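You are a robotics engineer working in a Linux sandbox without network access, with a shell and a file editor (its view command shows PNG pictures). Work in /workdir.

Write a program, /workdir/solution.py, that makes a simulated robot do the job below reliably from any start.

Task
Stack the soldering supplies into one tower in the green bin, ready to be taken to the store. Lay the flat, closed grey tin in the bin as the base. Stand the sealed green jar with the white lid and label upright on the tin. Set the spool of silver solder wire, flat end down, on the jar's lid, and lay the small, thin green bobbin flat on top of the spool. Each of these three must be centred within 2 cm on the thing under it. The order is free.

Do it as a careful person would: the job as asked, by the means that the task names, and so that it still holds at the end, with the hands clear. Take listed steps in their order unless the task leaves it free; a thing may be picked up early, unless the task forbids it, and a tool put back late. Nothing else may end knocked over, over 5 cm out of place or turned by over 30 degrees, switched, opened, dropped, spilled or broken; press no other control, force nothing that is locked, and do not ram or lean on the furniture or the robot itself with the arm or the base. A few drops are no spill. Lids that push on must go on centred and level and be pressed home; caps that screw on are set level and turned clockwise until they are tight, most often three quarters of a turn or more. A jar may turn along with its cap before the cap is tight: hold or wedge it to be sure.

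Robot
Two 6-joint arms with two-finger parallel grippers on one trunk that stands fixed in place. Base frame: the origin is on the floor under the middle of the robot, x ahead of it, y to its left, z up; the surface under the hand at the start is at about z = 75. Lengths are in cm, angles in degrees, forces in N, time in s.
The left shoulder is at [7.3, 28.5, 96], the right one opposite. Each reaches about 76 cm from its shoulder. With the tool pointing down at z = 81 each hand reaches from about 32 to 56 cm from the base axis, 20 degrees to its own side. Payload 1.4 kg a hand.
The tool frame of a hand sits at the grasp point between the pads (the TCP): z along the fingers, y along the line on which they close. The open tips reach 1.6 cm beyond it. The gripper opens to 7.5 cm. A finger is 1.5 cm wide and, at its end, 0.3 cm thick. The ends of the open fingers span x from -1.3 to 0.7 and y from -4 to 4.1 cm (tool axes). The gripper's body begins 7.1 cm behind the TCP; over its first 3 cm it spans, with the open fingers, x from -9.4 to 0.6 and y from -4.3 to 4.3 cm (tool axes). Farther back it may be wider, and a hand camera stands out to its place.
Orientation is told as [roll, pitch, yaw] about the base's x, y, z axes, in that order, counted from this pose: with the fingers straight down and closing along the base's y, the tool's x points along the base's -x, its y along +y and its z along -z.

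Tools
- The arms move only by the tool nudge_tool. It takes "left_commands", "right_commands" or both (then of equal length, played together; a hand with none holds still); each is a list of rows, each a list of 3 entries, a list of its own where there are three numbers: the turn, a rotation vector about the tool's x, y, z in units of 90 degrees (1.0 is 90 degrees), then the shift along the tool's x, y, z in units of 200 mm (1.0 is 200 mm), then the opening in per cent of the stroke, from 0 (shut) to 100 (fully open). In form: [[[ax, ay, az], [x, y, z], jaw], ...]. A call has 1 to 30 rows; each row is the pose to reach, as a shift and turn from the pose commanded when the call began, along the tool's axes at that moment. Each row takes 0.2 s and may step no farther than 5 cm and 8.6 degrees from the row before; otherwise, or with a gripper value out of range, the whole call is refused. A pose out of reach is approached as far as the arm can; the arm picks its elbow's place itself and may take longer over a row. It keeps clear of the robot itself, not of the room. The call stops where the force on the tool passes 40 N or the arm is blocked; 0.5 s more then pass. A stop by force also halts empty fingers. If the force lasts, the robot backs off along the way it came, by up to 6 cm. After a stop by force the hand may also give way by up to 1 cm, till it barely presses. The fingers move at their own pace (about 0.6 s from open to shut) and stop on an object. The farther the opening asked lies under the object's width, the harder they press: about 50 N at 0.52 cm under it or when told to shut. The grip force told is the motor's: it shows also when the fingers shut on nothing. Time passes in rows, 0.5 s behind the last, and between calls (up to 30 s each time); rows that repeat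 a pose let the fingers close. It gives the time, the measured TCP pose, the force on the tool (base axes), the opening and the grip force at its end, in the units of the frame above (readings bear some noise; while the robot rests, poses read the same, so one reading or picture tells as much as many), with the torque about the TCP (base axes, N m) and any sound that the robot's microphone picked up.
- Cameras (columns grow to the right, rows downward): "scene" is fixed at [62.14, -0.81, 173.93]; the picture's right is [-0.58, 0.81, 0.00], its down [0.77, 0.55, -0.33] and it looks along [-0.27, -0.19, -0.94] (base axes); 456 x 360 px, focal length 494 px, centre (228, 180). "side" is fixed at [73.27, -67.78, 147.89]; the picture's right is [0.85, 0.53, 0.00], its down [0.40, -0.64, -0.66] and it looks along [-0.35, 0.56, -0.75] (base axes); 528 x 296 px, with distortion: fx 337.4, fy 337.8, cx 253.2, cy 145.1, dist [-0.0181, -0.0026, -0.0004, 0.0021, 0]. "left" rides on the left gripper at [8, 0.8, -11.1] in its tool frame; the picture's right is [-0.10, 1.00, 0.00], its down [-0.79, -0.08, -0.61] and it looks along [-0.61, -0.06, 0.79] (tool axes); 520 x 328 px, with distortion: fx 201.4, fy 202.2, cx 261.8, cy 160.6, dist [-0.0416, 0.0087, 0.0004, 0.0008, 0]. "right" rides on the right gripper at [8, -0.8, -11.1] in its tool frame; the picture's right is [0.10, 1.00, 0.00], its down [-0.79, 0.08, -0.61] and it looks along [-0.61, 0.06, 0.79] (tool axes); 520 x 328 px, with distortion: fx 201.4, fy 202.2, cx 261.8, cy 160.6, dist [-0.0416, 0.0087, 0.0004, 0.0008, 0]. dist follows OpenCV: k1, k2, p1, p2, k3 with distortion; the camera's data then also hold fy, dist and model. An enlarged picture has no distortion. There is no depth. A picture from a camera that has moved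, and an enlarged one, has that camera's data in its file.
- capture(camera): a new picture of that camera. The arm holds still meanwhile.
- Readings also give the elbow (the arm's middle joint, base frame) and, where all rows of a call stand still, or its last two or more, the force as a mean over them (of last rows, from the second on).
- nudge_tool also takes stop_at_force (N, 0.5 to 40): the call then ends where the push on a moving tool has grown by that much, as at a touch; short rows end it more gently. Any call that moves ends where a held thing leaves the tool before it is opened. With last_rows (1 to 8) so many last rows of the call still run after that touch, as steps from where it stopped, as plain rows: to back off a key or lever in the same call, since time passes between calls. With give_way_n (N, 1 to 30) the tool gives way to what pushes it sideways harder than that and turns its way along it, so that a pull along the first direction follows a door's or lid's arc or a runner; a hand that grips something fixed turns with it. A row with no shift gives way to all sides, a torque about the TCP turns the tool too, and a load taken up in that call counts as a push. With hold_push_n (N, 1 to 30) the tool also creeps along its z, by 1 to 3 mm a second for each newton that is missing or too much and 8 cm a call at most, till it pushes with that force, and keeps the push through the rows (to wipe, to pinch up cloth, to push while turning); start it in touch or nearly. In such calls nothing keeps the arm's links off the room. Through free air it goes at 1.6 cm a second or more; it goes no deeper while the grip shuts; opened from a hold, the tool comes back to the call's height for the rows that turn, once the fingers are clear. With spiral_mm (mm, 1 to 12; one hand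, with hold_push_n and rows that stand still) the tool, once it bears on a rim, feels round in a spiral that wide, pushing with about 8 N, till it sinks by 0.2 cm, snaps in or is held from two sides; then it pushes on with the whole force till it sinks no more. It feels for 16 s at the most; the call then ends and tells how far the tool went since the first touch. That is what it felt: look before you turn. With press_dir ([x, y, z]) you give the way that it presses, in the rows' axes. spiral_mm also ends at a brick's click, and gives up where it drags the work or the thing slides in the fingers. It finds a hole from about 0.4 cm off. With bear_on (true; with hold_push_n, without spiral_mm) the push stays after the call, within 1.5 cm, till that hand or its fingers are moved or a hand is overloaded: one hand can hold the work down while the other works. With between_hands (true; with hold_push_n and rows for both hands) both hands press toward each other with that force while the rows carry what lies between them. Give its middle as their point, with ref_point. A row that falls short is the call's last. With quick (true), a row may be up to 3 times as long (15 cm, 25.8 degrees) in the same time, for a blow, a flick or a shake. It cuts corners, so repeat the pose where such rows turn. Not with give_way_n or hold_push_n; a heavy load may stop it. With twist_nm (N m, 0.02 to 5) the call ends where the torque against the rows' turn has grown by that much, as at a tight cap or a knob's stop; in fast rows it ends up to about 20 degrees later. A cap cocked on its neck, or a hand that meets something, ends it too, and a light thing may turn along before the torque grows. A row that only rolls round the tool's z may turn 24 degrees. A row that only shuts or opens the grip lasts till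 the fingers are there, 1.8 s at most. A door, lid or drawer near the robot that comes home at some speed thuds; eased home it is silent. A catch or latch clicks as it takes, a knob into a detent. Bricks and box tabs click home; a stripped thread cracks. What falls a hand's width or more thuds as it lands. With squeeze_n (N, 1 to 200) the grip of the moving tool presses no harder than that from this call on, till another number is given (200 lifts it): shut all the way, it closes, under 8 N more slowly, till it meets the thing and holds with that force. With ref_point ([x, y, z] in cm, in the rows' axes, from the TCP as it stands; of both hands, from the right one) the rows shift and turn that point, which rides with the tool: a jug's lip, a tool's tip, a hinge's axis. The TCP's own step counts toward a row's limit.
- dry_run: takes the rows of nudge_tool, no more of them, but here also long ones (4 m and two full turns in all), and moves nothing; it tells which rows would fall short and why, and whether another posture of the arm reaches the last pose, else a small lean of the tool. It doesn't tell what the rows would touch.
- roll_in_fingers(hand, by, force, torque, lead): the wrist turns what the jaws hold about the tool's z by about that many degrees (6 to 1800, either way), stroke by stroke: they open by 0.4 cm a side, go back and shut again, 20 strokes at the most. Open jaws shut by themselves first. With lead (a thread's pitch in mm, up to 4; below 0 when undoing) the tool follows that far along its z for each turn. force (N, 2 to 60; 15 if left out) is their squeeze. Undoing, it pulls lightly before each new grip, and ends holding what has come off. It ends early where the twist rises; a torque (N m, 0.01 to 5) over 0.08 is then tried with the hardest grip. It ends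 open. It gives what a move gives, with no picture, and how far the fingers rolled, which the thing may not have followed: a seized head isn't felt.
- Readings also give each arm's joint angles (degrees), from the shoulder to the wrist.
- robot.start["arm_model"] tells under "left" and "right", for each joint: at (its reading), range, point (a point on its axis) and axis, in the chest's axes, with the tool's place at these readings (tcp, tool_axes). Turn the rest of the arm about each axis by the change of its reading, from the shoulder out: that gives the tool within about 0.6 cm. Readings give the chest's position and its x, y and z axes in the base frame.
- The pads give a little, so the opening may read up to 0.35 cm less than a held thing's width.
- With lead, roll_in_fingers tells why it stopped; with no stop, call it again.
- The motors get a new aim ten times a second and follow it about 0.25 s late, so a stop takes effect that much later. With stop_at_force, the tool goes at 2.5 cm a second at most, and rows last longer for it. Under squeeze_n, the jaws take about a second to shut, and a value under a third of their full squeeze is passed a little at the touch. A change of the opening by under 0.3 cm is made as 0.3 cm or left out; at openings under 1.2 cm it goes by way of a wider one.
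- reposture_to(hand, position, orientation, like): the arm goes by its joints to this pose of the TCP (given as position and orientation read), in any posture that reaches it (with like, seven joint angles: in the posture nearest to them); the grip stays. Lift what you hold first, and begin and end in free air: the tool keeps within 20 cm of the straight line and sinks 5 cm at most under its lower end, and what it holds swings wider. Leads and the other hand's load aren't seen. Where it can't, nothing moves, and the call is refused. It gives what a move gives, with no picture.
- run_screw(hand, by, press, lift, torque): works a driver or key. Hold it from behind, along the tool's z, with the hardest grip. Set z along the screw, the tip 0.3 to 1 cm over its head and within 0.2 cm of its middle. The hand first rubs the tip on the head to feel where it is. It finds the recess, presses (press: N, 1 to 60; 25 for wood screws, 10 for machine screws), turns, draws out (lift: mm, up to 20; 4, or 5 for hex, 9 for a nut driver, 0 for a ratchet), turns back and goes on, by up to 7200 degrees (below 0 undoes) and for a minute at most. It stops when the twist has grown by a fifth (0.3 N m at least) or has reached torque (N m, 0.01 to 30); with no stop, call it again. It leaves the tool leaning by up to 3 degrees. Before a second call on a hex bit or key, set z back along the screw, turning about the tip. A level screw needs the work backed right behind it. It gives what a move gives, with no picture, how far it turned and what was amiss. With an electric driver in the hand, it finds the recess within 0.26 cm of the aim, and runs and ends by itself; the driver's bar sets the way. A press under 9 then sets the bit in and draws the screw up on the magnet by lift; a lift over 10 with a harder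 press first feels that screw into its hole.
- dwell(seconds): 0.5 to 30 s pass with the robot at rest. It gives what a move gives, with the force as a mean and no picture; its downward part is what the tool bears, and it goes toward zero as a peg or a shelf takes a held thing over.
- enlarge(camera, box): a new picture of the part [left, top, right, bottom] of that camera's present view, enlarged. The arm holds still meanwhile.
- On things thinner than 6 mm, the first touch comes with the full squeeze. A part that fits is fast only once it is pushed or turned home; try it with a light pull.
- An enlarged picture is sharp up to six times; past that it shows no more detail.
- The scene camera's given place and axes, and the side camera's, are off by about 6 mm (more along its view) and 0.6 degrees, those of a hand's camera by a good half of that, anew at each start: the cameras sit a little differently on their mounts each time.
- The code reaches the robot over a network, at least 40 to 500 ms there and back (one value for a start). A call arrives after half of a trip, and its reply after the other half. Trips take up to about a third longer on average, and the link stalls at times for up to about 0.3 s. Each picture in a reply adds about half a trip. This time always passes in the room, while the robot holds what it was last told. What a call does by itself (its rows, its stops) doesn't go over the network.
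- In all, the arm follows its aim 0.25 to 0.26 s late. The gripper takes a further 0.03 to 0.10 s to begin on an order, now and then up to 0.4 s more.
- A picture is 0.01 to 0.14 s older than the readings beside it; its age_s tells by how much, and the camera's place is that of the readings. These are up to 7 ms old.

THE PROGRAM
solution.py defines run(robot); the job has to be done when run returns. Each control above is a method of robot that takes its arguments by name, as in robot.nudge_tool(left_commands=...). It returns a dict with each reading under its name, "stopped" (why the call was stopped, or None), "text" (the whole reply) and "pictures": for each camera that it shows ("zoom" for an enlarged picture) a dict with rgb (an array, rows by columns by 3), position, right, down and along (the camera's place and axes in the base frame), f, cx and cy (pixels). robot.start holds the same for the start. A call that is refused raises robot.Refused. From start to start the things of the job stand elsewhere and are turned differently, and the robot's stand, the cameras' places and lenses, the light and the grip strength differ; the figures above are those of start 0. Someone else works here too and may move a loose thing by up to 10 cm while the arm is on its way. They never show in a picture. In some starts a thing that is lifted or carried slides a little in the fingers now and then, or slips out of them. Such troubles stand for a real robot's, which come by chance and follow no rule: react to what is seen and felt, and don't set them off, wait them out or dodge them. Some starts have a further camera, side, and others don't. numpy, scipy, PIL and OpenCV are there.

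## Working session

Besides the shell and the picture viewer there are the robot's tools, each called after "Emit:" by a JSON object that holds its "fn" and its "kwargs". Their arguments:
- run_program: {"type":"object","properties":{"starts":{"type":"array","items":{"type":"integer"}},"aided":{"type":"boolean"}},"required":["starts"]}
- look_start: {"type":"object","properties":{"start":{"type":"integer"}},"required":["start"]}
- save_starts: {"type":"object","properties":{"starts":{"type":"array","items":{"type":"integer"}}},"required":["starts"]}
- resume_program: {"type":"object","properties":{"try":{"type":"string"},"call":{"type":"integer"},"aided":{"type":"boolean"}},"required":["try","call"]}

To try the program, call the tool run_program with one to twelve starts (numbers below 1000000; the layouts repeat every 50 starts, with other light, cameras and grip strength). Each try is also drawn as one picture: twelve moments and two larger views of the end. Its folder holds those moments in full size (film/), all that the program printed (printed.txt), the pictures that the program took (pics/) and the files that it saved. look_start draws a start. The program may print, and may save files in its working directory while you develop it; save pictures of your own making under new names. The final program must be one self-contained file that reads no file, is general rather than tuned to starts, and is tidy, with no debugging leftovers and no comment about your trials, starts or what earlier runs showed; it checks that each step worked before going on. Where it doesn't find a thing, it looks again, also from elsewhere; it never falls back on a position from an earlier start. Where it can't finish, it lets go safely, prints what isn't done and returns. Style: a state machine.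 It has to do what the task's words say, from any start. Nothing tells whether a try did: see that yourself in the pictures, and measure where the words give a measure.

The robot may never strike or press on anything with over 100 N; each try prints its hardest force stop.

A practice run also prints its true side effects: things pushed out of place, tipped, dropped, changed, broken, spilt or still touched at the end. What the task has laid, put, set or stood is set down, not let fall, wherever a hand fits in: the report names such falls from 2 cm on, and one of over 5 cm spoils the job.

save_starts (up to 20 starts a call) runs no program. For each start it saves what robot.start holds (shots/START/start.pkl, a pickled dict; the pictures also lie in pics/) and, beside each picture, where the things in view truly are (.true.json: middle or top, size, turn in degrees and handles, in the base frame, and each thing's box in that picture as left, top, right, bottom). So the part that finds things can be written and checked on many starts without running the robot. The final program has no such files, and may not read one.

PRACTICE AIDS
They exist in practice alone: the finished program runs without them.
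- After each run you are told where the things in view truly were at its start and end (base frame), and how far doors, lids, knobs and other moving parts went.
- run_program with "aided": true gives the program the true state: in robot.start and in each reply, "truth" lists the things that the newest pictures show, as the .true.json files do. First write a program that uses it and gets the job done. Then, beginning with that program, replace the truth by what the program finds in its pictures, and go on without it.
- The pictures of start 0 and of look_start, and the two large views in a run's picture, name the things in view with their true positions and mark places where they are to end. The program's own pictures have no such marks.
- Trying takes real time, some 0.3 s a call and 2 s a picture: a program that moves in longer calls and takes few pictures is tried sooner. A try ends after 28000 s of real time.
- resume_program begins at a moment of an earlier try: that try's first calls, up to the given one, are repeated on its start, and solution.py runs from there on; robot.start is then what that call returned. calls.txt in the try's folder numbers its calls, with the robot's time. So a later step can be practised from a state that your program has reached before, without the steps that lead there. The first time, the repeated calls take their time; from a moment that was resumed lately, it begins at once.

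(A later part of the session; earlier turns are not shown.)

```bash
cd /workdir && cat src/d_arm.py src/f_hand.py src/g_bench.py
```

```text
# ---------------------------------------------------------------------------
# The arms: kinematics and outer shape
# ---------------------------------------------------------------------------

STROKE = 7.5
SHOULDER_OFFSET, UPPER_ARM, FOREARM, FOREARM_BEND = 2.0, 26.4, 25.22, 13.76
WRIST_LINK, WRIST_IN_TOOL = 7.4, np.array([-4.4, 0.0, -16.63])
LONGEST_STRETCH = 50.7
FINGER_TIP = np.array([[0.65, 1.6], [-0.45, 1.55]])  # its two corners: tool x, z

# Spheres that stand for a finger: tool x, distance outside its pad, tool z, radius.
FINGER_SPHERES = np.array([
    [0.45, 0.15, 1.4, 0.2], [-0.35, 0.15, 1.35, 0.2], [0.35, 0.2, 0.6, 0.3], [-1.0, 0.2, 0.6, 0.3],
    [0.3, 0.3, -0.3, 0.4], [-1.8, 0.3, -0.3, 0.4], [0.2, 0.4, -1.3, 0.5], [-1.2, 0.4, -1.3, 0.5],
    [-2.6, 0.4, -1.3, 0.5], [0.0, 0.6, -2.4, 0.75], [-1.7, 0.6, -2.4, 0.7], [-3.3, 0.6, -2.4, 0.7],
    [-0.2, 0.9, -3.7, 1.05], [-2.4, 0.9, -3.7, 1.0], [-4.6, 0.9, -3.7, 1.0], [-0.4, 1.2, -5.4, 1.4],
    [-3.0, 1.2, -5.4, 1.3], [-5.5, 1.2, -5.4, 1.3], [-7.9, 1.2, -5.6, 1.3]])
# Spheres for the gripper's body and the camera on its stalk (left hand): tool x, y, z, radius.
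PALM_SPHERES = np.vstack([
    grid([-8.2, -5.7, -3.1, -0.6], [-3.1, 0, 3.1], [-8.4], [1.7]), grid([-2.4, -0.4], [-2, 0, 2], [-6.5], [1.0]),
    grid([-4.4], [0], [-12, -15, -18], [3.2]), grid([0.5, 2, 3.5, 5, 6.5], [0.6], [-12.2], [0.9]),
    [[-8.0, 0, -11, 2.0], [8.7, 0.85, -12.0, 1.8]]])
# Spheres for the wrist's motors: outward, sideways, along the link from the wrist's middle, radius.
WRIST_SPHERES = np.vstack([grid([5.7, 8.6], [-1.3, 1.3], [-1.4, 1.4], [2.1]),
                           [[3.0, 0, -4.5, 2.6], [0, 0, -7.4, 4.2]]])
# Corners that enclose a finger (y counted from its pad) and the gripper's body.
FINGER_HULL = np.array([[0.65, 0, 1.6], [-0.6, 0, 1.6], [0.65, 0.3, 1.6], [0.62, 2.4, -5.2], [0.62, 2.4, -6.4],
                        [0.62, 0, -6.4], [-6.0, 0, -4.5], [-7.6, 0, -6.4], [-2.4, 0, -0.2]])
PALM_HULL = grid([-9.4, 0.6], [-6.2, 6.2], [-10, -5.6])


def tip_depth(lean):
    """How far the fingertips reach below the TCP."""
    lean = np.radians(np.asarray(lean))[..., None]
    return (FINGER_TIP[:, 0] * np.sin(lean) + FINGER_TIP[:, 1] * np.cos(lean)).max(-1)


def dot(a, b):
    return (a * b).sum(-1)


class Posture:
    """The joints of an arm for a stack of tool poses."""

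    def __init__(self, base, poses):
        self.poses = poses
        x, z = poses[:, :3, 0], poses[:, :3, 2]
        self.wrist = carry(poses, WRIST_IN_TOOL[None])[:, 0]
        out = unit((self.wrist - base) * [1, 1, 0])
        self.hinge = np.cross(UP, out)
        self.link = unit(z - dot(z, self.hinge)[:, None] * self.hinge)
        self.knuckle = np.cross(self.link, self.hinge)
        self.cuff = self.wrist - WRIST_LINK * self.link
        self.base, self.shoulder = base, base + SHOULDER_OFFSET * out
        span = self.cuff - self.shoulder
        self.stretch = np.linalg.norm(span, axis=1)

        def corner(a, b, opposite):
            return np.degrees(np.arccos(np.clip((a * a + b * b - opposite ** 2) / (2 * a * b), -1, 1)))

        def pitch(v):
            return np.degrees(np.arctan2(dot(v, out), v[:, 2]))

        lift = pitch(span) - corner(UPPER_ARM, self.stretch, FOREARM)
        bend = 180 - corner(UPPER_ARM, FOREARM, self.stretch) + FOREARM_BEND
        nod = wrap(pitch(self.link) - lift - bend)
        swing = np.degrees(np.arcsin(np.clip(dot(z, self.hinge), -1, 1)))
        self.roll = np.degrees(np.arctan2(dot(np.cross(x, -self.knuckle), z), dot(x, -self.knuckle)))
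        lift_rad = np.radians(lift)[:, None]
        self.elbow = self.shoulder + UPPER_ARM * (np.sin(lift_rad) * out + np.cos(lift_rad) * UP)
        self.spare_angle = np.min([lift + 40, 118 - lift, 170 - bend, 88 - abs(nod), 80 - abs(swing),
                                   118 - abs(self.roll)], axis=0)

    @property
    def spare(self):
        """How far inside its reach the arm is (about cm; below zero it cannot get there)."""
        return np.minimum(LONGEST_STRETCH - self.stretch, (self.spare_angle - 3) / 4)

    def spheres(self, side, opening):
        """Centres (poses x spheres x 3) and radii; the fingers' spheres come first."""
        finger = FINGER_SPHERES + [0, opening / 2, 0, 0]
        hand = np.vstack([finger, finger * [1, -1, 1, 1], PALM_SPHERES * [1, side, 1, 1]])
        wrist = carry(frame(self.knuckle, self.hinge, self.link, self.wrist), WRIST_SPHERES[:, :3])
        part = np.linspace(0, 0.8, 5)[:, None]
        links = [a[:, None] + part * (b - a)[:, None] for a, b in ((self.elbow, self.cuff), (self.elbow, self.shoulder))]
        centres = np.concatenate([carry(self.poses, hand[:, :3]), wrist, links[0], links[1][:, 1:4]], axis=1)
        return centres, np.r_[hand[:, 3], WRIST_SPHERES[:, 3], 7.0, 7.0, 6.2, 5.4, 4.6, 4.5, 4.5, 4.5]

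    def jacobian(self):
        """Shift and turn of the first tool pose for a turn of each joint."""
        tcp = self.poses[0, :3, 3]
        axes = np.array([UP, self.hinge[0], self.hinge[0], self.hinge[0], self.knuckle[0], self.poses[0, :3, 2]])
        points = np.array([self.base, self.shoulder[0], self.elbow[0], self.cuff[0], self.wrist[0], self.wrist[0]])
        return np.hstack([np.cross(axes, tcp - points), axes]).T


# ---------------------------------------------------------------------------
# Driving a hand
# ---------------------------------------------------------------------------

TOOL_AT_ZERO = np.diag([-1.0, 1.0, -1.0])
MOST_ROWS, MOST_TURN = 30, 6.5
SQUEEZE = 40.0


class Trouble(Exception):
    """A step did not go as it should have."""


class Hand:
    """One arm. `read` is the tool's pose by the motors, `aim` the commanded one, `pose` where it truly is."""

    def __init__(self, robot, name):
        self.robot, self.name = robot, name
        self.side = 1 if name == "left" else -1
        chest = np.array(robot.start["chest position"])
        self.base = chest + np.array(robot.start["arm_model"][name]["point"][0]) * [1, 1, 0]
        self.bias = np.zeros(9)  # errors of the six joints' readings, and a shift of the whole arm
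        self.mount = None  # the camera's pose on the tool
        self.checked_at = None  # the pose read when a picture last confirmed the bias
        self.load, self.grip = None, None  # what it holds, and that thing's pose in the tool's frame
        self.parked = False
        self.take_readings(robot.start)
        self.aim, self.jaw = self.read, STROKE

    def take_readings(self, reply):
        self.read = np.eye(4)
        turn = Rotation.from_euler("xyz", reply[f"{self.name}_orientation"], degrees=True)
        self.read[:3] = np.column_stack([turn.as_matrix() @ TOOL_AT_ZERO, reply[f"{self.name}_position"]])
        self.opening = reply[f"{self.name}_width"]

    def bearing(self, places):
        way = places - self.base
        return np.degrees(np.arctan2(way[..., 1], way[..., 0]))

    def spheres(self):
        centres, radii = Posture(self.base, self.pose[None]).spheres(self.side, self.opening)
        return centres[0], radii

    # -- where it truly is ----------------------------------------------------

    def effect_of_bias(self, pose):
        return np.hstack([Posture(self.base, pose[None]).jacobian(), np.eye(6, 3)])

    @property
    def pose(self):
        return twisted(self.read, self.effect_of_bias(self.read) @ self.bias)

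    def reading_for(self, pose):
        read = pose
        for _ in range(3):
            read = twisted(pose, -self.effect_of_bias(read) @ self.bias)
        return read

    @property
    def doubt(self):
        """How far off `pose` may be, in cm and in degrees."""
        if self.checked_at is None:
            return 0.6, 4.0
        way, turn = gap_between(self.checked_at, self.read)
        return min(0.15 + 0.01 * way + 0.006 * turn, 0.6), min(0.4 + 0.02 * way + 0.02 * turn, 2.0)

    def correct(self, twist):
        """Explains an error seen in the pose by the likeliest change of the bias."""
        effect = self.effect_of_bias(self.read)
        spread = effect * np.r_[np.radians([0.6, 0.6, 1.0, 2.0, 2.0, 2.0]), 0.8, 0.8, 0.8] ** 2
        self.bias += spread.T @ np.linalg.solve(spread @ effect.T, twist)
        self.checked_at = self.read

    # -- moving ---------------------------------------------------------------

    def play(self, aims, **options):
        """Commands the poses, one a row."""
        for first in range(0, len(aims), MOST_ROWS):
            some = aims[first:first + MOST_ROWS]
            steps = inverse(self.aim) @ np.array(some)
            turns = Rotation.from_matrix(steps[:, :3, :3]).as_rotvec(degrees=True)
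            rows = [[(turn / 90).tolist(), (step[:3, 3] / 20).tolist(), 100 * self.jaw / STROKE]
                    for turn, step in zip(turns, steps)]
            reply = self.robot.nudge_tool(**{f"{self.name}_commands": rows}, **options)
            self.take_readings(reply)
            self.aim = self.read if reply["stopped"] else some[-1]
            if reply["stopped"]:
                raise Trouble(f"the {self.name} arm stopped: {reply['stopped']}")

    def follow(self, spots, pace, hold_lead=1.0):
        """Goes through the spots at so many cm a row.

        The soft joints trail their command. The lead that the command has now is kept in the given part, which
        is right for a move that goes on the same way; for the rest it gives way to what the load needs.
        """
        corners = np.vstack([spot_of(self.pose), spots])
        legs = np.diff(corners, axis=0)
        rows = np.maximum(np.linalg.norm(legs[:, :3], axis=1) / pace, np.linalg.norm(legs[:, 3:], axis=1) / MOST_TURN)
        marks = np.r_[0, np.cumsum(np.ceil(rows + 1e-6))]
        times = np.unique(np.r_[0.3, np.arange(1, marks[-1] + 1), marks[-1] - 0.3])
        path = tool_pose(np.column_stack([np.interp(times, marks, column) for column in corners.T]))
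        lead = twist_between(self.read, self.aim)
        change = (1 - hold_lead) * (np.r_[0, 0, self.load.sag if self.load else 0, 0, 0, 0] - lead)
        self.parked = False
        self.play([twisted(self.reading_for(pose), lead + change * time / marks[-1]) for pose, time in zip(path, times)])

    def shift(self, shift, pace=1.0):
        self.follow(displaced(spot_of(self.pose), shift), pace)

    def set_jaws(self, opening):
        self.jaw = opening
        self.play([self.aim], squeeze_n=SQUEEZE)

    # -- its camera -----------------------------------------------------------

    def view(self, tint):
        """A new picture, placed in the tool's frame."""
        view = View(self.robot.capture(camera=self.name)["pictures"][self.name], tint)
        view.pose = inverse(self.read) @ view.pose if self.mount is None else self.mount
        if self.mount is None:
            fingers = view.fit(FINGERS, np.eye(4), (0.6, 0.6, 0.6, 0.35, 0.35, 0.35))
            if fingers.match > 0.7:
                view.pose = self.mount = inverse(fingers.pose) @ view.pose
        for side in (-1, 1):
            view.blank((FINGER_HULL + [0, self.opening / 2, 0]) * [1, side, 1], 2)
        view.blank(PALM_HULL, 4)
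        return view


# ---------------------------------------------------------------------------
# Keeping track of the things
# ---------------------------------------------------------------------------

SEARCH_AREA = np.array([[15.0, -55.0], [88.0, 70.0]])
STRAY = 12.0  # how far from its known place a thing is looked for at once


def front_edge_votes(view, xs):
    """How much of a line at each x looks like the bench's front edge, where its warm white meets the floor's grey."""
    points = grid(xs, np.arange(-60, 60), [BENCH_Z]).reshape(len(xs), -1, 3)
    usable, warmth = 1.0, 0.0
    for side in (-1, 1):
        pixels = view.project(points + [0.6 * side, 0, 0])
        usable = usable * view.sample(view.clear * view.features["pale"], pixels)
        warmth = warmth + side * np.log(view.sample(view.rgb, pixels) + 0.05) @ [1, 0, -1]
    return np.convolve(((usable > 0.9) * ramp(warmth, 0.02, 0.07)).sum(1), np.ones(3) / 3, "same")


class Bench(Layout):
    """The layout as far as the pictures have shown it."""

    edge_xs = np.arange(12.0, 36, 0.25)

    def __init__(self, hands):
        super().__init__(hands, Furniture(PLATFORM_FRONT), {})
        self.edge_votes = np.zeros(len(self.edge_xs))

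    def note_front_edge(self, view):
        self.edge_votes += front_edge_votes(view, self.edge_xs)
        if self.edge_votes.max() > np.median(self.edge_votes) + 8:
            self.furniture = Furniture(self.edge_xs[self.edge_votes.argmax()])

    def rest_height(self, shape, place):
        """The height at which a thing seen at about this place must be standing."""
        heights = [BENCH_Z + (BIN.floor if shape in TOWER and self.in_bin(place) else 0.0)]
        heights += [self.things[s].place[2] + s.height for s in self.under(place + UP) if s is not shape]
        return max(heights) if shape in TOWER else BENCH_Z

    def search(self, view, shape, foot_z, area, doubt, others):
        """The most convincing sight of a shape in an area, or None."""
        best, least = None, 0.33
        for score, pose in view.candidates(shape, foot_z, *area, 3):
            body = view.fit(shape, pose, doubt, others, 1.6 * shape.search[0])
            merit = body.match * view.colour_match(body) * np.sqrt(score) * ramp(body.shown, 0.1, 0.6)
            taken = any(other.shape is not shape and other.shape in TOWER and shape in TOWER and other.match > 0.6
                        and other.hides(view.eye, view.eye + 3 * (body.middle - view.eye)[None])[0] for other in others)
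            if body.match > 0.62 and merit > least and not taken:
                best, least = body, merit
        return best

    def sight(self, view, camera_doubt, pivot, seek, extra):
        """The things as this picture shows them: each looked for where it is known to be, then round about."""
        shift, turn = camera_doubt
        seen = {}
        for shape, known in self.things.items():
            off = np.hypot(shift, np.radians(turn) * np.linalg.norm(known.place - pivot))
            aside = np.hypot(off, known.doubt)
            doubt = (aside, aside, off, turn, turn, turn + 30 * known.doubt / shape.radius)
            seen[shape] = view.fit(shape, known.pose, doubt, [*self.things.values(), *extra], min(1.3 * aside, 1.5))
        for shape in [BIN, TRAY, *TOWER]:
            body, known = seen.get(shape), self.things.get(shape)
            if (body and body.match > 0.72) or not (shape in seek or (body and body.shown > 0.4)):
                continue
            others = [b if b.match > 0.6 else self.things[s] for s, b in seen.items()] + list(extra)
            doubt = (0.5, 0.5, max(shift, 0.3 * turn), turn, turn, 8)
            area = known.place[:2] + [[-STRAY], [STRAY]] if known else SEARCH_AREA
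            found = self.search(view, shape, known.place[2] if known else BENCH_Z, area, doubt, others)
            if found and (not body or found.match > body.match):
                seen[shape] = found
        return seen

    def observe(self, view, camera_doubt, pivot, seek=(), extra=()):
        """Brings the known places up to date from a picture.

        Returns how each thing looked, and the twist about the pivot by which the camera's pose was off.
        """
        seen = self.sight(view, camera_doubt, pivot, seek, extra)
        bodies = sorted((body for body in seen.values() if body.confirmed), key=lambda b: (b.shape is not BIN, b.place[2]))
        twist, changes, doubts = self.reconcile(bodies, camera_doubt, pivot)
        for body, change, doubt in zip(bodies, changes, doubts):
            shape, pose = body.shape, twisted(body.pose, change)
            yaw = wrap(yaw_of(pose), shape.period or 360)
            pose = upright([*pose[:2, 3], self.rest_height(shape, pose[:3, 3])], yaw)
            if shape is BIN and BIN in self.things:
                self.things = self.after(BIN, pose).things
            self.things[shape] = Body(shape, pose, doubt)
        return seen, twist

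    def reconcile(self, bodies, camera_doubt, pivot):
        """Shares out the differences between seen and known poses among the camera and the things.

        All things stand upright at known heights; one that seems far from its place is taken to have moved.
        """
        count = len(bodies)
        expected, spread = np.zeros((count + 1, 6)), np.zeros((count + 1, 6))
        spread[0] = np.repeat(camera_doubt, 3) * TWIST_UNITS
        links = np.zeros((count, 6, count + 1, 6))
        for i, body in enumerate(bodies, 1):
            shape, place = body.shape, body.place
            known = self.things.get(shape) or Body(shape, upright([*place[:2], BENCH_Z], yaw_of(body.pose)), 10.0)
            expected[i] = [*(known.place - place), *np.cross(body.pose[:3, 2], UP)[:2],
                           np.radians(shape.turn_to(body.pose, known.pose))]
            spread[i] = [known.doubt, known.doubt, 0.05, 0.005, 0.005, known.doubt / shape.radius]
            links[i - 1, :, i], links[i - 1, :, 0] = np.eye(6), -np.eye(6)
            links[i - 1, :3, 0, 3:] = np.cross(np.eye(3), place - pivot)
        links = links.reshape(count, 6, -1) if count else []
        variance, belief = spread ** 2, np.ones(count)
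        for _ in range(5):
            weight, pull = np.diag(1 / variance.ravel()), (expected / variance).ravel()
            for body, link, share in zip(bodies, links, belief):
                weight += share * link.T @ body.weight @ link
                pull += share * link.T @ body.pull
            covariance = np.linalg.inv(weight)
            solution = (covariance @ pull).reshape(-1, 6)
            misses = [link @ solution.ravel() for link in links]
            belief = [1 / (1 + miss @ body.weight @ miss / 8) for body, miss in zip(bodies, misses)]
            variance[1:] = spread[1:] ** 2 + (solution - expected)[1:] ** 2 * [0.5, 0.5, 0, 0, 0, 0.5]
        doubts = np.sqrt(np.diag(covariance).reshape(-1, 6)[1:, :2].mean(1))
        return solution[0], solution[1:], np.clip(doubts + 0.05, 0.15, 1.2)
```

```bash
cd /workdir && cat src/e_plan.py
```

```text
# ---------------------------------------------------------------------------
# Planning
# ---------------------------------------------------------------------------

SHELF_SETBACK, SHELF_HEIGHTS, BENCH_DEPTH, PLATFORM_FRONT = 40.3, (101.8, 105.3), 68.0, 15.5
LEANS = np.array([-10, 0, 8, 15, 20, 25, 30, 34, 38, 41, 44, 47, 50])
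BIN_PLAY = 3.6  # the bin may stay this far from where it stood
RAKE_RUN_UP = 1.3  # the fingertips come down this far beside an edge that they are to push
SPOT_WEIGHTS = np.array([1, 1, 1, 0.15, 0.3, 0.3])


class Furniture:
    """The shelf over the back of the bench, the wall behind it, and the robot's own platform and mast."""

    def __init__(self, front):
        self.front = front
        self.solids = [Box([front + SHELF_SETBACK, -150, SHELF_HEIGHTS[0]], [200, 150, SHELF_HEIGHTS[1]]),
                       Box([front + SHELF_SETBACK + 7, -150, SHELF_HEIGHTS[1]], [200, 150, 120]),
                       Box([front + BENCH_DEPTH, -150, 0], [200, 150, 150]),
                       Box([-9, -44.5, 78], [PLATFORM_FRONT, 44.5, 86.5]), Box([-10, -5, 80], [1, 5, 170])]


class Purpose(enum.Enum):
    STACK = "set it on the tower"
    RELAY = "put it down at a better place"
    RAKE = "push it to where it can be gripped"
    SLIDE = "slide it along the bench"


@dataclasses.dataclass
class Move:
    """A hand takes a thing, which lies at `origin`, at one spot and leaves it, at `target`, at another."""

    cost: float
    purpose: Purpose
    hand: object
    shape: Shape
    take: np.ndarray
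    leave: np.ndarray
    origin: np.ndarray
    target: np.ndarray


def cheapest(moves):
    return min((move for move in moves if move and np.isfinite(move.cost)), key=lambda move: move.cost, default=None)


def displaced(spots, shift):
    return spots + np.concatenate([shift, np.zeros_like(shift)], -1)


def opening_for(shape):
    return min(STROKE, shape.width + 2.2)


def tower_z(level):
    return BENCH_Z + BIN.floor + sum(shape.height for shape in TOWER[:level])


def lift_over(shape, foot_z):
    """How far a hand must rise from a thing to be clear of it, and to bring it over the bin's rim."""
    over_rim = BENCH_Z + BIN.height + 1.5 - foot_z if foot_z > BENCH_Z + 0.2 else 0.0
    return max(shape.height - shape.tip + 1.0, over_rim)


def gap_to(body, centres, radii):
    """Least distance from each row of spheres to a body (no more than 6 cm is told)."""
    offsets = centres - body.place
    near = (offsets[..., 2] - radii < body.shape.height + 8.5) & (
        np.hypot(offsets[..., 0], offsets[..., 1]) - radii < body.shape.radius + 6)
    points = offsets[near] @ body.pose[:3, :3]
    gaps = np.full(near.shape, 20.0)
    gaps[near] = np.min([solid.distance(points) for solid in body.shape.solids], axis=0)
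    return np.minimum((gaps - radii).min(-1), 6.0)


def grip_spots(hand, shape, poses, turns=np.arange(-105, 106, 15)):
    """Spots at which a thing can be gripped (its poses x ways to hold it x yaws), and a cost for each way."""
    places = poses[:, :3, 3]
    if shape is TIN:
        ways, yaws = grid(LEANS, [0, 1.5, 3.0]), yaw_of(poses)[:, None] + [0, 180]
    else:
        ways, yaws = grid(LEANS, [0]), hand.bearing(places)[:, None] + np.asarray(turns)
    lean, offset = ways[:, 0, None], ways[:, 1, None]
    ahead = offset + (0.3 if shape.tip > 1 else 0.1 + 0.85 * np.sin(np.radians(lean)))
    tcp = places[:, None, None] - ahead[..., None] * heading(yaws[:, None])
    tcp = tcp + (shape.tip + tip_depth(lean))[..., None] * UP
    return spots_at(tcp, yaws[:, None], lean), (offset / 2) ** 2


def pushed(body, contacts, shifts):
    """Where a flat thing gets to when it is pushed at each contact by each shift: steps x pushes poses."""
    yaw, arm = np.full(len(contacts), yaw_of(body.pose)), local(body.pose, contacts)
    track = []
    for part in np.arange(1, 5) / 4:
        lever = arm[:, :1] * heading(yaw) + arm[:, 1:2] * heading(yaw + 90)
        yaw = yaw + np.degrees(np.cross(lever, shifts / 4)[:, 2] / (body.shape.radius ** 2 + dot(arm, arm)))
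        lever = arm[:, :1] * heading(yaw) + arm[:, 1:2] * heading(yaw + 90)
        track.append(upright(contacts + part * shifts - lever, yaw))
    return np.array(track)


class Layout:
    """The bench as it is, or as it would be, and what the hands can do in it."""

    def __init__(self, hands, furniture, things):
        self.hands, self.furniture, self.things = hands, furniture, things

    def without(self, *shapes):
        return Layout(self.hands, self.furniture, {s: b for s, b in self.things.items() if s not in shapes})

    def after(self, shape, target):
        """The layout once a thing has gone to a target, with all that is in it."""
        motion = target @ inverse(self.things[shape].pose)
        changed = {s: Body(s, motion @ b.pose, b.doubt) for s, b in self.things.items()
                   if s is shape or (shape is BIN and self.in_bin(b.place))}
        return Layout(self.hands, self.furniture, self.things | changed)

    def in_bin(self, place):
        return BIN in self.things and (abs(local(self.things[BIN].pose, place)[:2]) < BIN.inner).all()

    def under(self, place):
        return [s for s, b in self.things.items()
                if s in TOWER and b.place[2] + s.height < place[2] + 0.5 and np.hypot(*(b.place - place)[:2]) < 3]

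    def room_round(self, shape, poses):
        """Distance from a thing at each pose to the nearest other thing."""
        centres = carry(poses, shape.spheres[:, :3])
        gaps = [gap_to(body, centres, shape.spheres[:, 3]) for body in self.without(shape).things.values()]
        return np.min([np.full(centres.shape[:-2], 6.0)] + gaps, axis=0)

    def slack(self, hand, spots, opening, touching=()):
        """What each spot has to spare (cm) in reach and in distance from everything about."""
        poses = tool_pose(spots)
        slack = 1.5 * Posture(hand.base, poses).spare
        within = slack > -1
        if not within.any():
            return slack
        centres, radii = Posture(hand.base, poses[within]).spheres(hand.side, opening)
        rest = slice(2 * len(FINGER_SPHERES), None)
        radii[rest] += 0.4
        gaps = [slack[within], 2 * (centres[:, rest, 2] - radii[rest] - BENCH_Z).min(1)]
        gaps += [(solid.distance(centres[:, rest]) - radii[rest]).min(1) - 0.3 for solid in self.furniture.solids]
        for shape, body in self.things.items():
            part = rest if shape in touching else slice(None)
            gaps.append(gap_to(body, centres[:, part], radii[part]) + (0.6 if shape in touching else -0.15))
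        slack[within] = np.min(gaps, axis=0)
        return slack

    def strain(self, hand, spots, shifts, opening, touching=()):
        """The cost of using each spot at all the given shifts from it; endless where one is not possible."""
        slack = np.full(len(spots), 9.0)
        for shift in shifts:
            alive = slack > 0
            slack[alive] = np.minimum(slack[alive], self.slack(hand, displaced(spots, shift)[alive], opening, touching))
        roll = Posture(hand.base, tool_pose(spots)).roll
        cost = ((spots[:, 4] - 20) / 22) ** 2 + (roll / 65) ** 2 + 1.5 * np.maximum(2.0 - slack, 0) ** 2
        return np.where(slack > 0, cost + (0.4 if hand.parked else 0.0), np.inf)

    # -- taking and leaving ---------------------------------------------------

    def grip_strain(self, hand, shape, spots, place):
        lift = lift_over(shape, place[2])
        shifts = [part * lift * UP for part in ((0, 1, 0.5) if lift > 3 else (0, 1))]
        return self.without(shape).strain(hand, spots, shifts, opening_for(shape), self.under(place))

    def grips(self, hand, shape, poses, **options):
        """For each pose of a thing and each way to hold it: the best spot's cost, and that spot."""
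        spots, cost = grip_spots(hand, shape, poses, **options)
        cost = cost + self.grip_strain(hand, shape, spots.reshape(-1, 6), poses[0, :3, 3]).reshape(spots.shape[:3])
        return cost.min(2), np.take_along_axis(spots, cost.argmin(2)[..., None, None], 2)[:, :, 0]

    def transfer(self, purpose, shape, targets, extra, **options):
        """The best way to take a thing from where it is to one of the targets, each of which has an extra cost."""
        moves, origin = [], self.things[shape].pose
        for hand in self.hands:
            take_cost, take = self.grips(hand, shape, origin[None])
            if np.isfinite(take_cost).any() and len(targets):
                leave_cost, leave = self.grips(hand, shape, targets, **options)
                cost = take_cost + leave_cost + extra[:, None]
                i, way = np.unravel_index(cost.argmin(), cost.shape)
                moves.append(Move(cost[i, way], purpose, hand, shape, take[0, way], leave[i, way], origin, targets[i]))
        return cheapest(moves)

    def leaving_spot(self, move):
        """The spot that sets the load, as it now sits in the fingers, level on its target; or None."""
        hand, place = move.hand, move.target[:3, 3]
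        turn, tilt = grid([0, -5, 5] if move.shape is TIN else [0, -12, 12, -24, 24], np.arange(-21, 22, 1.5)).T
        spots = spots_at(np.zeros(3), move.leave[3] + turn, spot_of(inverse(hand.grip))[4] + tilt)
        spots[:, :3] = place - (tool_pose(spots) @ hand.grip)[:, :3, 3]
        for margin in (0.0, 0.7):
            cost = self.grip_strain(hand, move.shape, displaced(spots, margin * UP), place)
            cost += (tilt / 2.5) ** 2 + (turn / turn.max()) ** 2
            if np.isfinite(cost).any():
                return spots[cost.argmin()]
        return None

    # -- the tower's site -----------------------------------------------------

    def building_cost(self, places, level):
        """The cost of setting down everything from a level up, for a tower at each place."""
        bare = self.without(*TOWER)
        total = np.zeros(len(places))
        for level in range(level, len(TOWER)):
            poses = upright(np.column_stack([places[:, :2], np.full(len(places), tower_z(level))]))
            costs = [bare.grips(hand, TOWER[level], poses, turns=[-30, 0, 30])[0] for hand in self.hands]
            total += np.min(costs, (0, 2))
        return total

    def targets(self, level):
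        """Poses at which the thing of a level may be left, and what each costs for the rest of the tower."""
        if level:
            return upright([*self.things[TOWER[level - 1]].place[:2], tower_z(level)])[None], np.zeros(1)
        offsets, yaws = grid([-3.4, -1.7, 0], [-2.2, 0, 2.2], [BIN.floor]), np.arange(-60.0, 61, 10)
        poses = upright(offsets[:, None], yaws)
        corners = carry(poses, grid([-5, 5], [-2.75, 2.75], [0]))
        room = (BIN.inner - abs(corners[..., :2])).min((2, 3))
        later = self.building_cost(carry(self.things[BIN].pose, offsets), 1) + 0.08 * dot(offsets, offsets)
        cost = later[:, None] + 2.5 * np.maximum(1.8 - room, 0) ** 2
        usable = (room > 0.7) & np.isfinite(cost)
        return self.things[BIN].pose @ poses[usable], cost[usable]

    def leaving_costs(self, level):
        """For each hand and each way to hold the thing of a level, the cost of building on from there."""
        targets, later = self.targets(level)
        if not len(targets):
            return np.full((len(self.hands), 1), np.inf)
        return np.array([(self.grips(hand, TOWER[level], targets)[0] + later[:, None]).min(0) for hand in self.hands])

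    def stack(self, level):
        targets, later = self.targets(level)
        return self.transfer(Purpose.STACK, TOWER[level], targets, later - min(later, default=0))

    def site_cost(self, level):
        if level:
            return self.building_cost(self.things[TOWER[level - 1]].place[None], level)[0]
        return self.without(*TOWER).leaving_costs(0).min()

    def bin_shift(self, level, home):
        """Where to slide the bin so that the tower is within easy reach; None if it is well where it is."""
        best_cost, best = self.site_cost(level) - (12 if level else 7), None
        pose = self.things[BIN].pose
        for pull, aside in [(3.0, 0), (2.6, 1.5), (2.6, -1.5), *grid([6, 9, 12, 15], [0, 3, -3])]:
            shift = np.array([-pull, aside, 0.0])
            cost = 0.25 * np.linalg.norm(shift) + (5 if np.linalg.norm(pose[:3, 3] + shift - home) > BIN_PLAY else 0)
            if cost < best_cost and pose[0, 3] - pull - 12 > self.furniture.front and self.without(*TOWER).slide(shift):
                cost += 1.5 * len(self.in_bins_way(shift)) + self.after(BIN, shifted(pose, shift)).site_cost(level)
                if cost < best_cost:
                    best_cost, best = cost, shift
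        return best

    def in_bins_way(self, shift):
        track = np.array([shifted(self.things[BIN].pose, part * shift) for part in (0.25, 0.5, 0.75, 1)])
        centres = carry(track, BIN.spheres[:, :3])
        return [s for s in TOWER if s in self.things and not self.in_bin(self.things[s].place)
                and gap_to(self.things[s], centres, BIN.spheres[:, 3]).min() < 1.0]

    def slide(self, shift):
        """The best way to slide the bin by one of its long walls."""
        pose, opening = self.things[BIN].pose, opening_for(BIN)
        x, y, turn, lean = grid([-7.8, -6.5, -4, 0, 4, 6.5, 7.8], [-7.5, 7.5], [0, 180], np.arange(0, 61, 4)).T
        spots = spots_at(carry(pose, np.column_stack([x, y, BIN.tip + tip_depth(lean)])), yaw_of(pose) + turn, lean)
        target, lift, moves = shifted(pose, shift), lift_over(BIN, BENCH_Z) * UP, []
        for hand in self.hands:
            cost = sum(self.after(BIN, shifted(pose, way)).strain(hand, spots, [way, way + lift], opening, [BIN])
                       for way in (0 * shift, shift / 2, shift))
            centres, radii = Posture(hand.base, tool_pose(spots)).spheres(hand.side, opening)
            cost[gap_to(self.things[BIN], centres, radii) < 0.5] = np.inf
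            take = spots[cost.argmin()]
            moves.append(Move(cost.min(), Purpose.SLIDE, hand, BIN, take, displaced(take, shift), pose, target))
        return cheapest(moves)

    # -- moves that only prepare another --------------------------------------

    def relay(self, shape, keep_free=(), onward=None):
        """The best way to put a thing on a free part of the bench; `onward` holds its leaving costs, if known."""
        front, here, site = self.furniture.front, self.things[shape].place, self.things[BIN].place
        places = grid(np.arange(max(front + shape.radius + 3, 28), 58, 4), np.arange(-36, 37, 4), [BENCH_Z])
        for middle in [site, *keep_free]:
            places = places[(abs(places - middle)[:, :2] > [shape.radius + 14, shape.radius + 11]).any(1)]
        if onward is None:
            onward = np.array([[0.3 * np.linalg.norm(site - hand.base)] for hand in self.hands])
            onward -= onward.min()
        builder, onward = min(zip(self.hands, onward), key=lambda pair: pair[1].min())
        turns = [-50, -25, 0, 25, 50] if shape is TIN else [0]
        poses = upright(places[:, None], builder.bearing(places)[:, None] + turns).reshape(-1, 4, 4)
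        room, places = self.room_round(shape, poses), poses[:, :3, 3]
        way, reach = np.linalg.norm(places - here, axis=1), np.hypot(*(places - builder.base).T[:2])
        cost = 0.06 * way + 0.3 * (6 - room) ** 2 + 0.3 * np.maximum(abs(reach - 48) - 10, 0)
        some = [i for i in np.argsort(cost) if room[i] > 2 and way[i] > 3][:40 * len(turns)]
        if not some:
            return None
        onward = (self.grips(builder, shape, poses[some], turns=[-30, 0, 30])[0] + onward).min(1)
        return self.transfer(Purpose.RELAY, shape, poses[some], cost[some] + onward, turns=[-40, 0, 40])

    def ease(self, shape, poses):
        """The most slack that any grip has on a thing at each pose, up to what is ample."""
        best = []
        for hand in self.hands:
            spots = grip_spots(hand, shape, poses)[0][:, 4::6]
            slack = self.without(shape).slack(hand, spots.reshape(-1, 6), opening_for(shape))
            best.append(slack.reshape(len(poses), -1).max(1))
        return np.minimum(np.max(best, axis=0), 3.5)

    def rake(self):
        """The best way to push or hook the tin, with shut fingers, toward where it can be gripped."""
        tin = self.things[TIN]
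        rim = np.vstack([grid([-3.8, -2, 0, 2, 3.8], [s * 2.75], [0], [s * 90], [-25, 0, 25], [2.5, 5, 8])
                         for s in (-1, 1)]
                        + [grid([s * 5], [-1.4, 1.4], [0], [90 - s * 90], [-25, 0, 25], [2.5, 5, 8]) for s in (-1, 1)])
        contacts, outward = carry(tin.pose, rim[:, :3]), yaw_of(tin.pose) + rim[:, 3]
        ways, lengths = -heading(outward + rim[:, 4]), rim[:, 5:]
        track = pushed(tin, contacts, ways * lengths)
        room, room_now = self.room_round(TIN, track).min(0), self.room_round(TIN, tin.pose[None])[0]
        slant = abs(wrap(yaw_of(track[-1]) - yaw_of(tin.pose)) - rim[:, 4])
        gain = self.ease(TIN, track[-1]) - self.ease(TIN, tin.pose[None])
        usable = (room > min(1.0, room_now)) & (slant < 36) & (gain > 0.7) & (track[-1, :, 0, 3] > self.furniture.front + 8)
        stances = np.vstack([grid([-30, 0, 30], [10, 25, 40], [0])]
                            + [grid(side * np.array([70, 90, 105]), [0], -side * np.array([40, 52, 60, 65]))
                               for side in (-1, 1)])
        i, k = grid(np.flatnonzero(usable), range(len(stances))).astype(int).T
        shifts, moves = (ways * (lengths + RAKE_RUN_UP))[i], []
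        for hand in self.hands if usable.any() else []:
            tips = (contacts - RAKE_RUN_UP * ways)[i] + 0.6 * UP
            spots = spots_at(tips, hand.bearing(tin.place) + stances[k, 0], stances[k, 1], stances[k, 2])
            spots[:, :3] -= FINGER_TIP[0, 1] * tool_pose(spots)[:, :3, 2]
            cost = self.strain(hand, spots, [0 * UP, 2.5 * UP, shifts / 2, shifts], 0.0, [TIN])
            cost += (0.25 * lengths[:, 0] + (slant / 25) ** 2 - 1.2 * gain)[i] + (spots[:, 5] / 55) ** 4
            n = cost.argmin()
            moves.append(Move(cost[n], Purpose.RAKE, hand, TIN, spots[n], displaced(spots[n], shifts[n]),
                              tin.pose, track[-1, i[n]]))
        return cheapest(moves)

    def prepare_site(self, level, home):
        """The next step in bringing the bin within reach, if that is needed."""
        shift = self.bin_shift(level, home)
        if shift is None:
            return None
        blockers = self.in_bins_way(shift)
        move = None if blockers else self.slide(shift)
        if not move and not blockers:
            blockers = [s for s in TOWER[level:] if s in self.things and self.without(s).slide(shift)]
        return move or cheapest(self.relay(s, [self.things[BIN].place + shift]) for s in blockers)

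    def next_move(self, level):
        """What to do next toward setting down the thing of a level; None if nothing helps."""
        shape = TOWER[level]
        direct = self.stack(level)
        if direct and direct.cost < 7:
            return direct
        best = cheapest([direct, self.relay(shape, onward=self.leaving_costs(level) - self.least_later(level) + 2.5)])
        options = [best]
        for other in (s for s in TOWER[level + 1:] if s in self.things):
            rest = self.without(other)
            freed = rest.stack(level) or (None if best else rest.relay(shape, onward=rest.leaving_costs(level)))
            if freed and (not best or freed.cost < best.cost - 3.5):
                move = self.relay(other, [self.things[shape].place, self.things[BIN].place - [8, 0, 0]])
                options.append(move and dataclasses.replace(move, cost=freed.cost + 2 + 0.5 * move.cost))
        best = cheapest(options)
        if shape is TIN and (not best or self.ease(TIN, self.things[TIN].pose[None])[0] < 0.5 and best.shape is TIN):
            return self.rake() or best
        return best

    def least_later(self, level):
        return min(self.targets(level)[1], default=0)

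    # -- ways through the air -------------------------------------------------

    def flight_slack(self, hand, spots):
        """Slack at each spot with the load and the other arm counted in, and the height of the lowest part."""
        poses = tool_pose(spots)
        layout = self.without(hand.load)
        slack = layout.slack(hand, spots, hand.opening)
        centres, radii = Posture(hand.base, poses).spheres(hand.side, hand.opening)
        lowest = (centres[..., 2] - radii).min(1)
        if hand.load:
            load = carry(poses @ hand.grip, hand.load.spheres[:, :3])
            slack = np.minimum(slack, layout.room_round(hand.load, poses @ hand.grip))
            lowest = np.minimum(lowest, (load[..., 2] - hand.load.spheres[:, 3]).min(1))
        other = next(h for h in self.hands if h is not hand)
        parts, sizes = other.spheres()
        big, bigger = radii > 1.35, sizes > 1.35
        apart = cdist(centres[:, big].reshape(-1, 3), parts[bigger]) - sizes[bigger]
        apart = (apart.min(1).reshape(len(spots), -1) - radii[big]).min(1) - 2.5
        return np.min([slack, apart, lowest - BENCH_Z], axis=0), lowest

    def route(self, hand, goal):
        """Spots that lead a hand to a goal, well clear of everything and, where it can be, above it; or None."""
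        start = spot_of(hand.pose)
        nodes = [start, goal]
        for end in (start, goal):
            away = -heading(np.array([end[3], hand.bearing(end[:3])]))
            nodes += [displaced(end, lift * UP) for lift in (2, 4, 6, 9, 12, 15)]
            nodes += [displaced(end, lift * UP + back * way)
                      for lift, back, way in itertools.product([0, 3, 6, 9, 13], [5, 11], away)]
        random = np.random.default_rng(0)
        between = start + random.uniform(0, 1, (160, 1)) * (goal - start)
        between += random.normal(0, 1, between.shape) * [7, 7, 0, 20, 8, 0] - [3, 0, 0, 0, 0, 0]
        between[:, 2] = random.uniform(83, 97, len(between))
        nodes = np.vstack([nodes, between])
        slack, _ = self.flight_slack(hand, nodes)
        start_slack, goal_slack = slack[:2]
        nodes = nodes[(slack > 0.3) | (np.arange(len(nodes)) < 2)][:110]
        length = cdist(nodes * SPOT_WEIGHTS, nodes * SPOT_WEIGHTS) + 1e-3

        def toll(slack, lowest):
            return 1 + 0.8 * np.maximum(3 - slack, 0) ** 2 + 0.5 * np.clip(BENCH_Z + 8 - lowest, 0, 3)

        def true_cost(i, j):
            spots = np.linspace(nodes[i], nodes[j], int(length[i, j] / 0.8) + 2)
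            slack, lowest = self.flight_slack(hand, spots)
            from_start, from_goal = cdist(nodes[:2] * SPOT_WEIGHTS, spots * SPOT_WEIGHTS)
            least = np.minimum(start_slack + 0.15 * from_start, goal_slack + 0.15 * from_goal) - 0.5
            return np.inf if (slack < np.minimum(least, 0.3)).any() else 3 + length[i, j] * toll(slack, lowest).mean()

        node_toll = np.minimum(toll(*self.flight_slack(hand, nodes)), 4)
        cost = 3 + length * (0.8 + 0.25 * (node_toll[:, None] + node_toll))
        checked = np.zeros(cost.shape, bool)
        for _ in range(700):
            total, before = dijkstra(cost, indices=1, return_predecessors=True)
            if not np.isfinite(total[0]):
                break
            path = [0]
            while path[-1] != 1:
                path.append(before[path[-1]])
            fresh = [(i, j) for i, j in zip(path, path[1:]) if not checked[i, j]]
            if not fresh:
                return nodes[path[1:]]
            for i, j in fresh:
                cost[i, j] = cost[j, i] = true_cost(i, j)
                checked[i, j] = checked[j, i] = True
            cost[~checked] *= 1.003
        return None

    def vantage(self, hand, spot, lift):
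        """A spot about so far above another and, if need be, behind it, from which its hand can look there."""
        lift = max(lift, BENCH_Z + JAR.height + 2.0 - (spot[2] - tip_depth(spot[4])))
        more, back, lean = grid([-3, 0, 2, 4], [1, 4, 7, 10, 14, 18], [0, -8, -16, 8]).T
        places = spot[:3] + (lift + more[:, None]) * UP - back[:, None] * heading(hand.bearing(spot[:3]))
        spots = spots_at(places, spot[3], spot[4] + lean, spot[5])
        slack, lowest = self.flight_slack(hand, spots)
        cost = 0.3 * back + 0.3 * abs(more) + 0.15 * abs(lean) + np.maximum(3 - slack, 0) ** 2
        return spots[(cost + 1.2 * np.maximum(BENCH_Z + JAR.height + 1.5 - lowest, 0)).argmin()]
```

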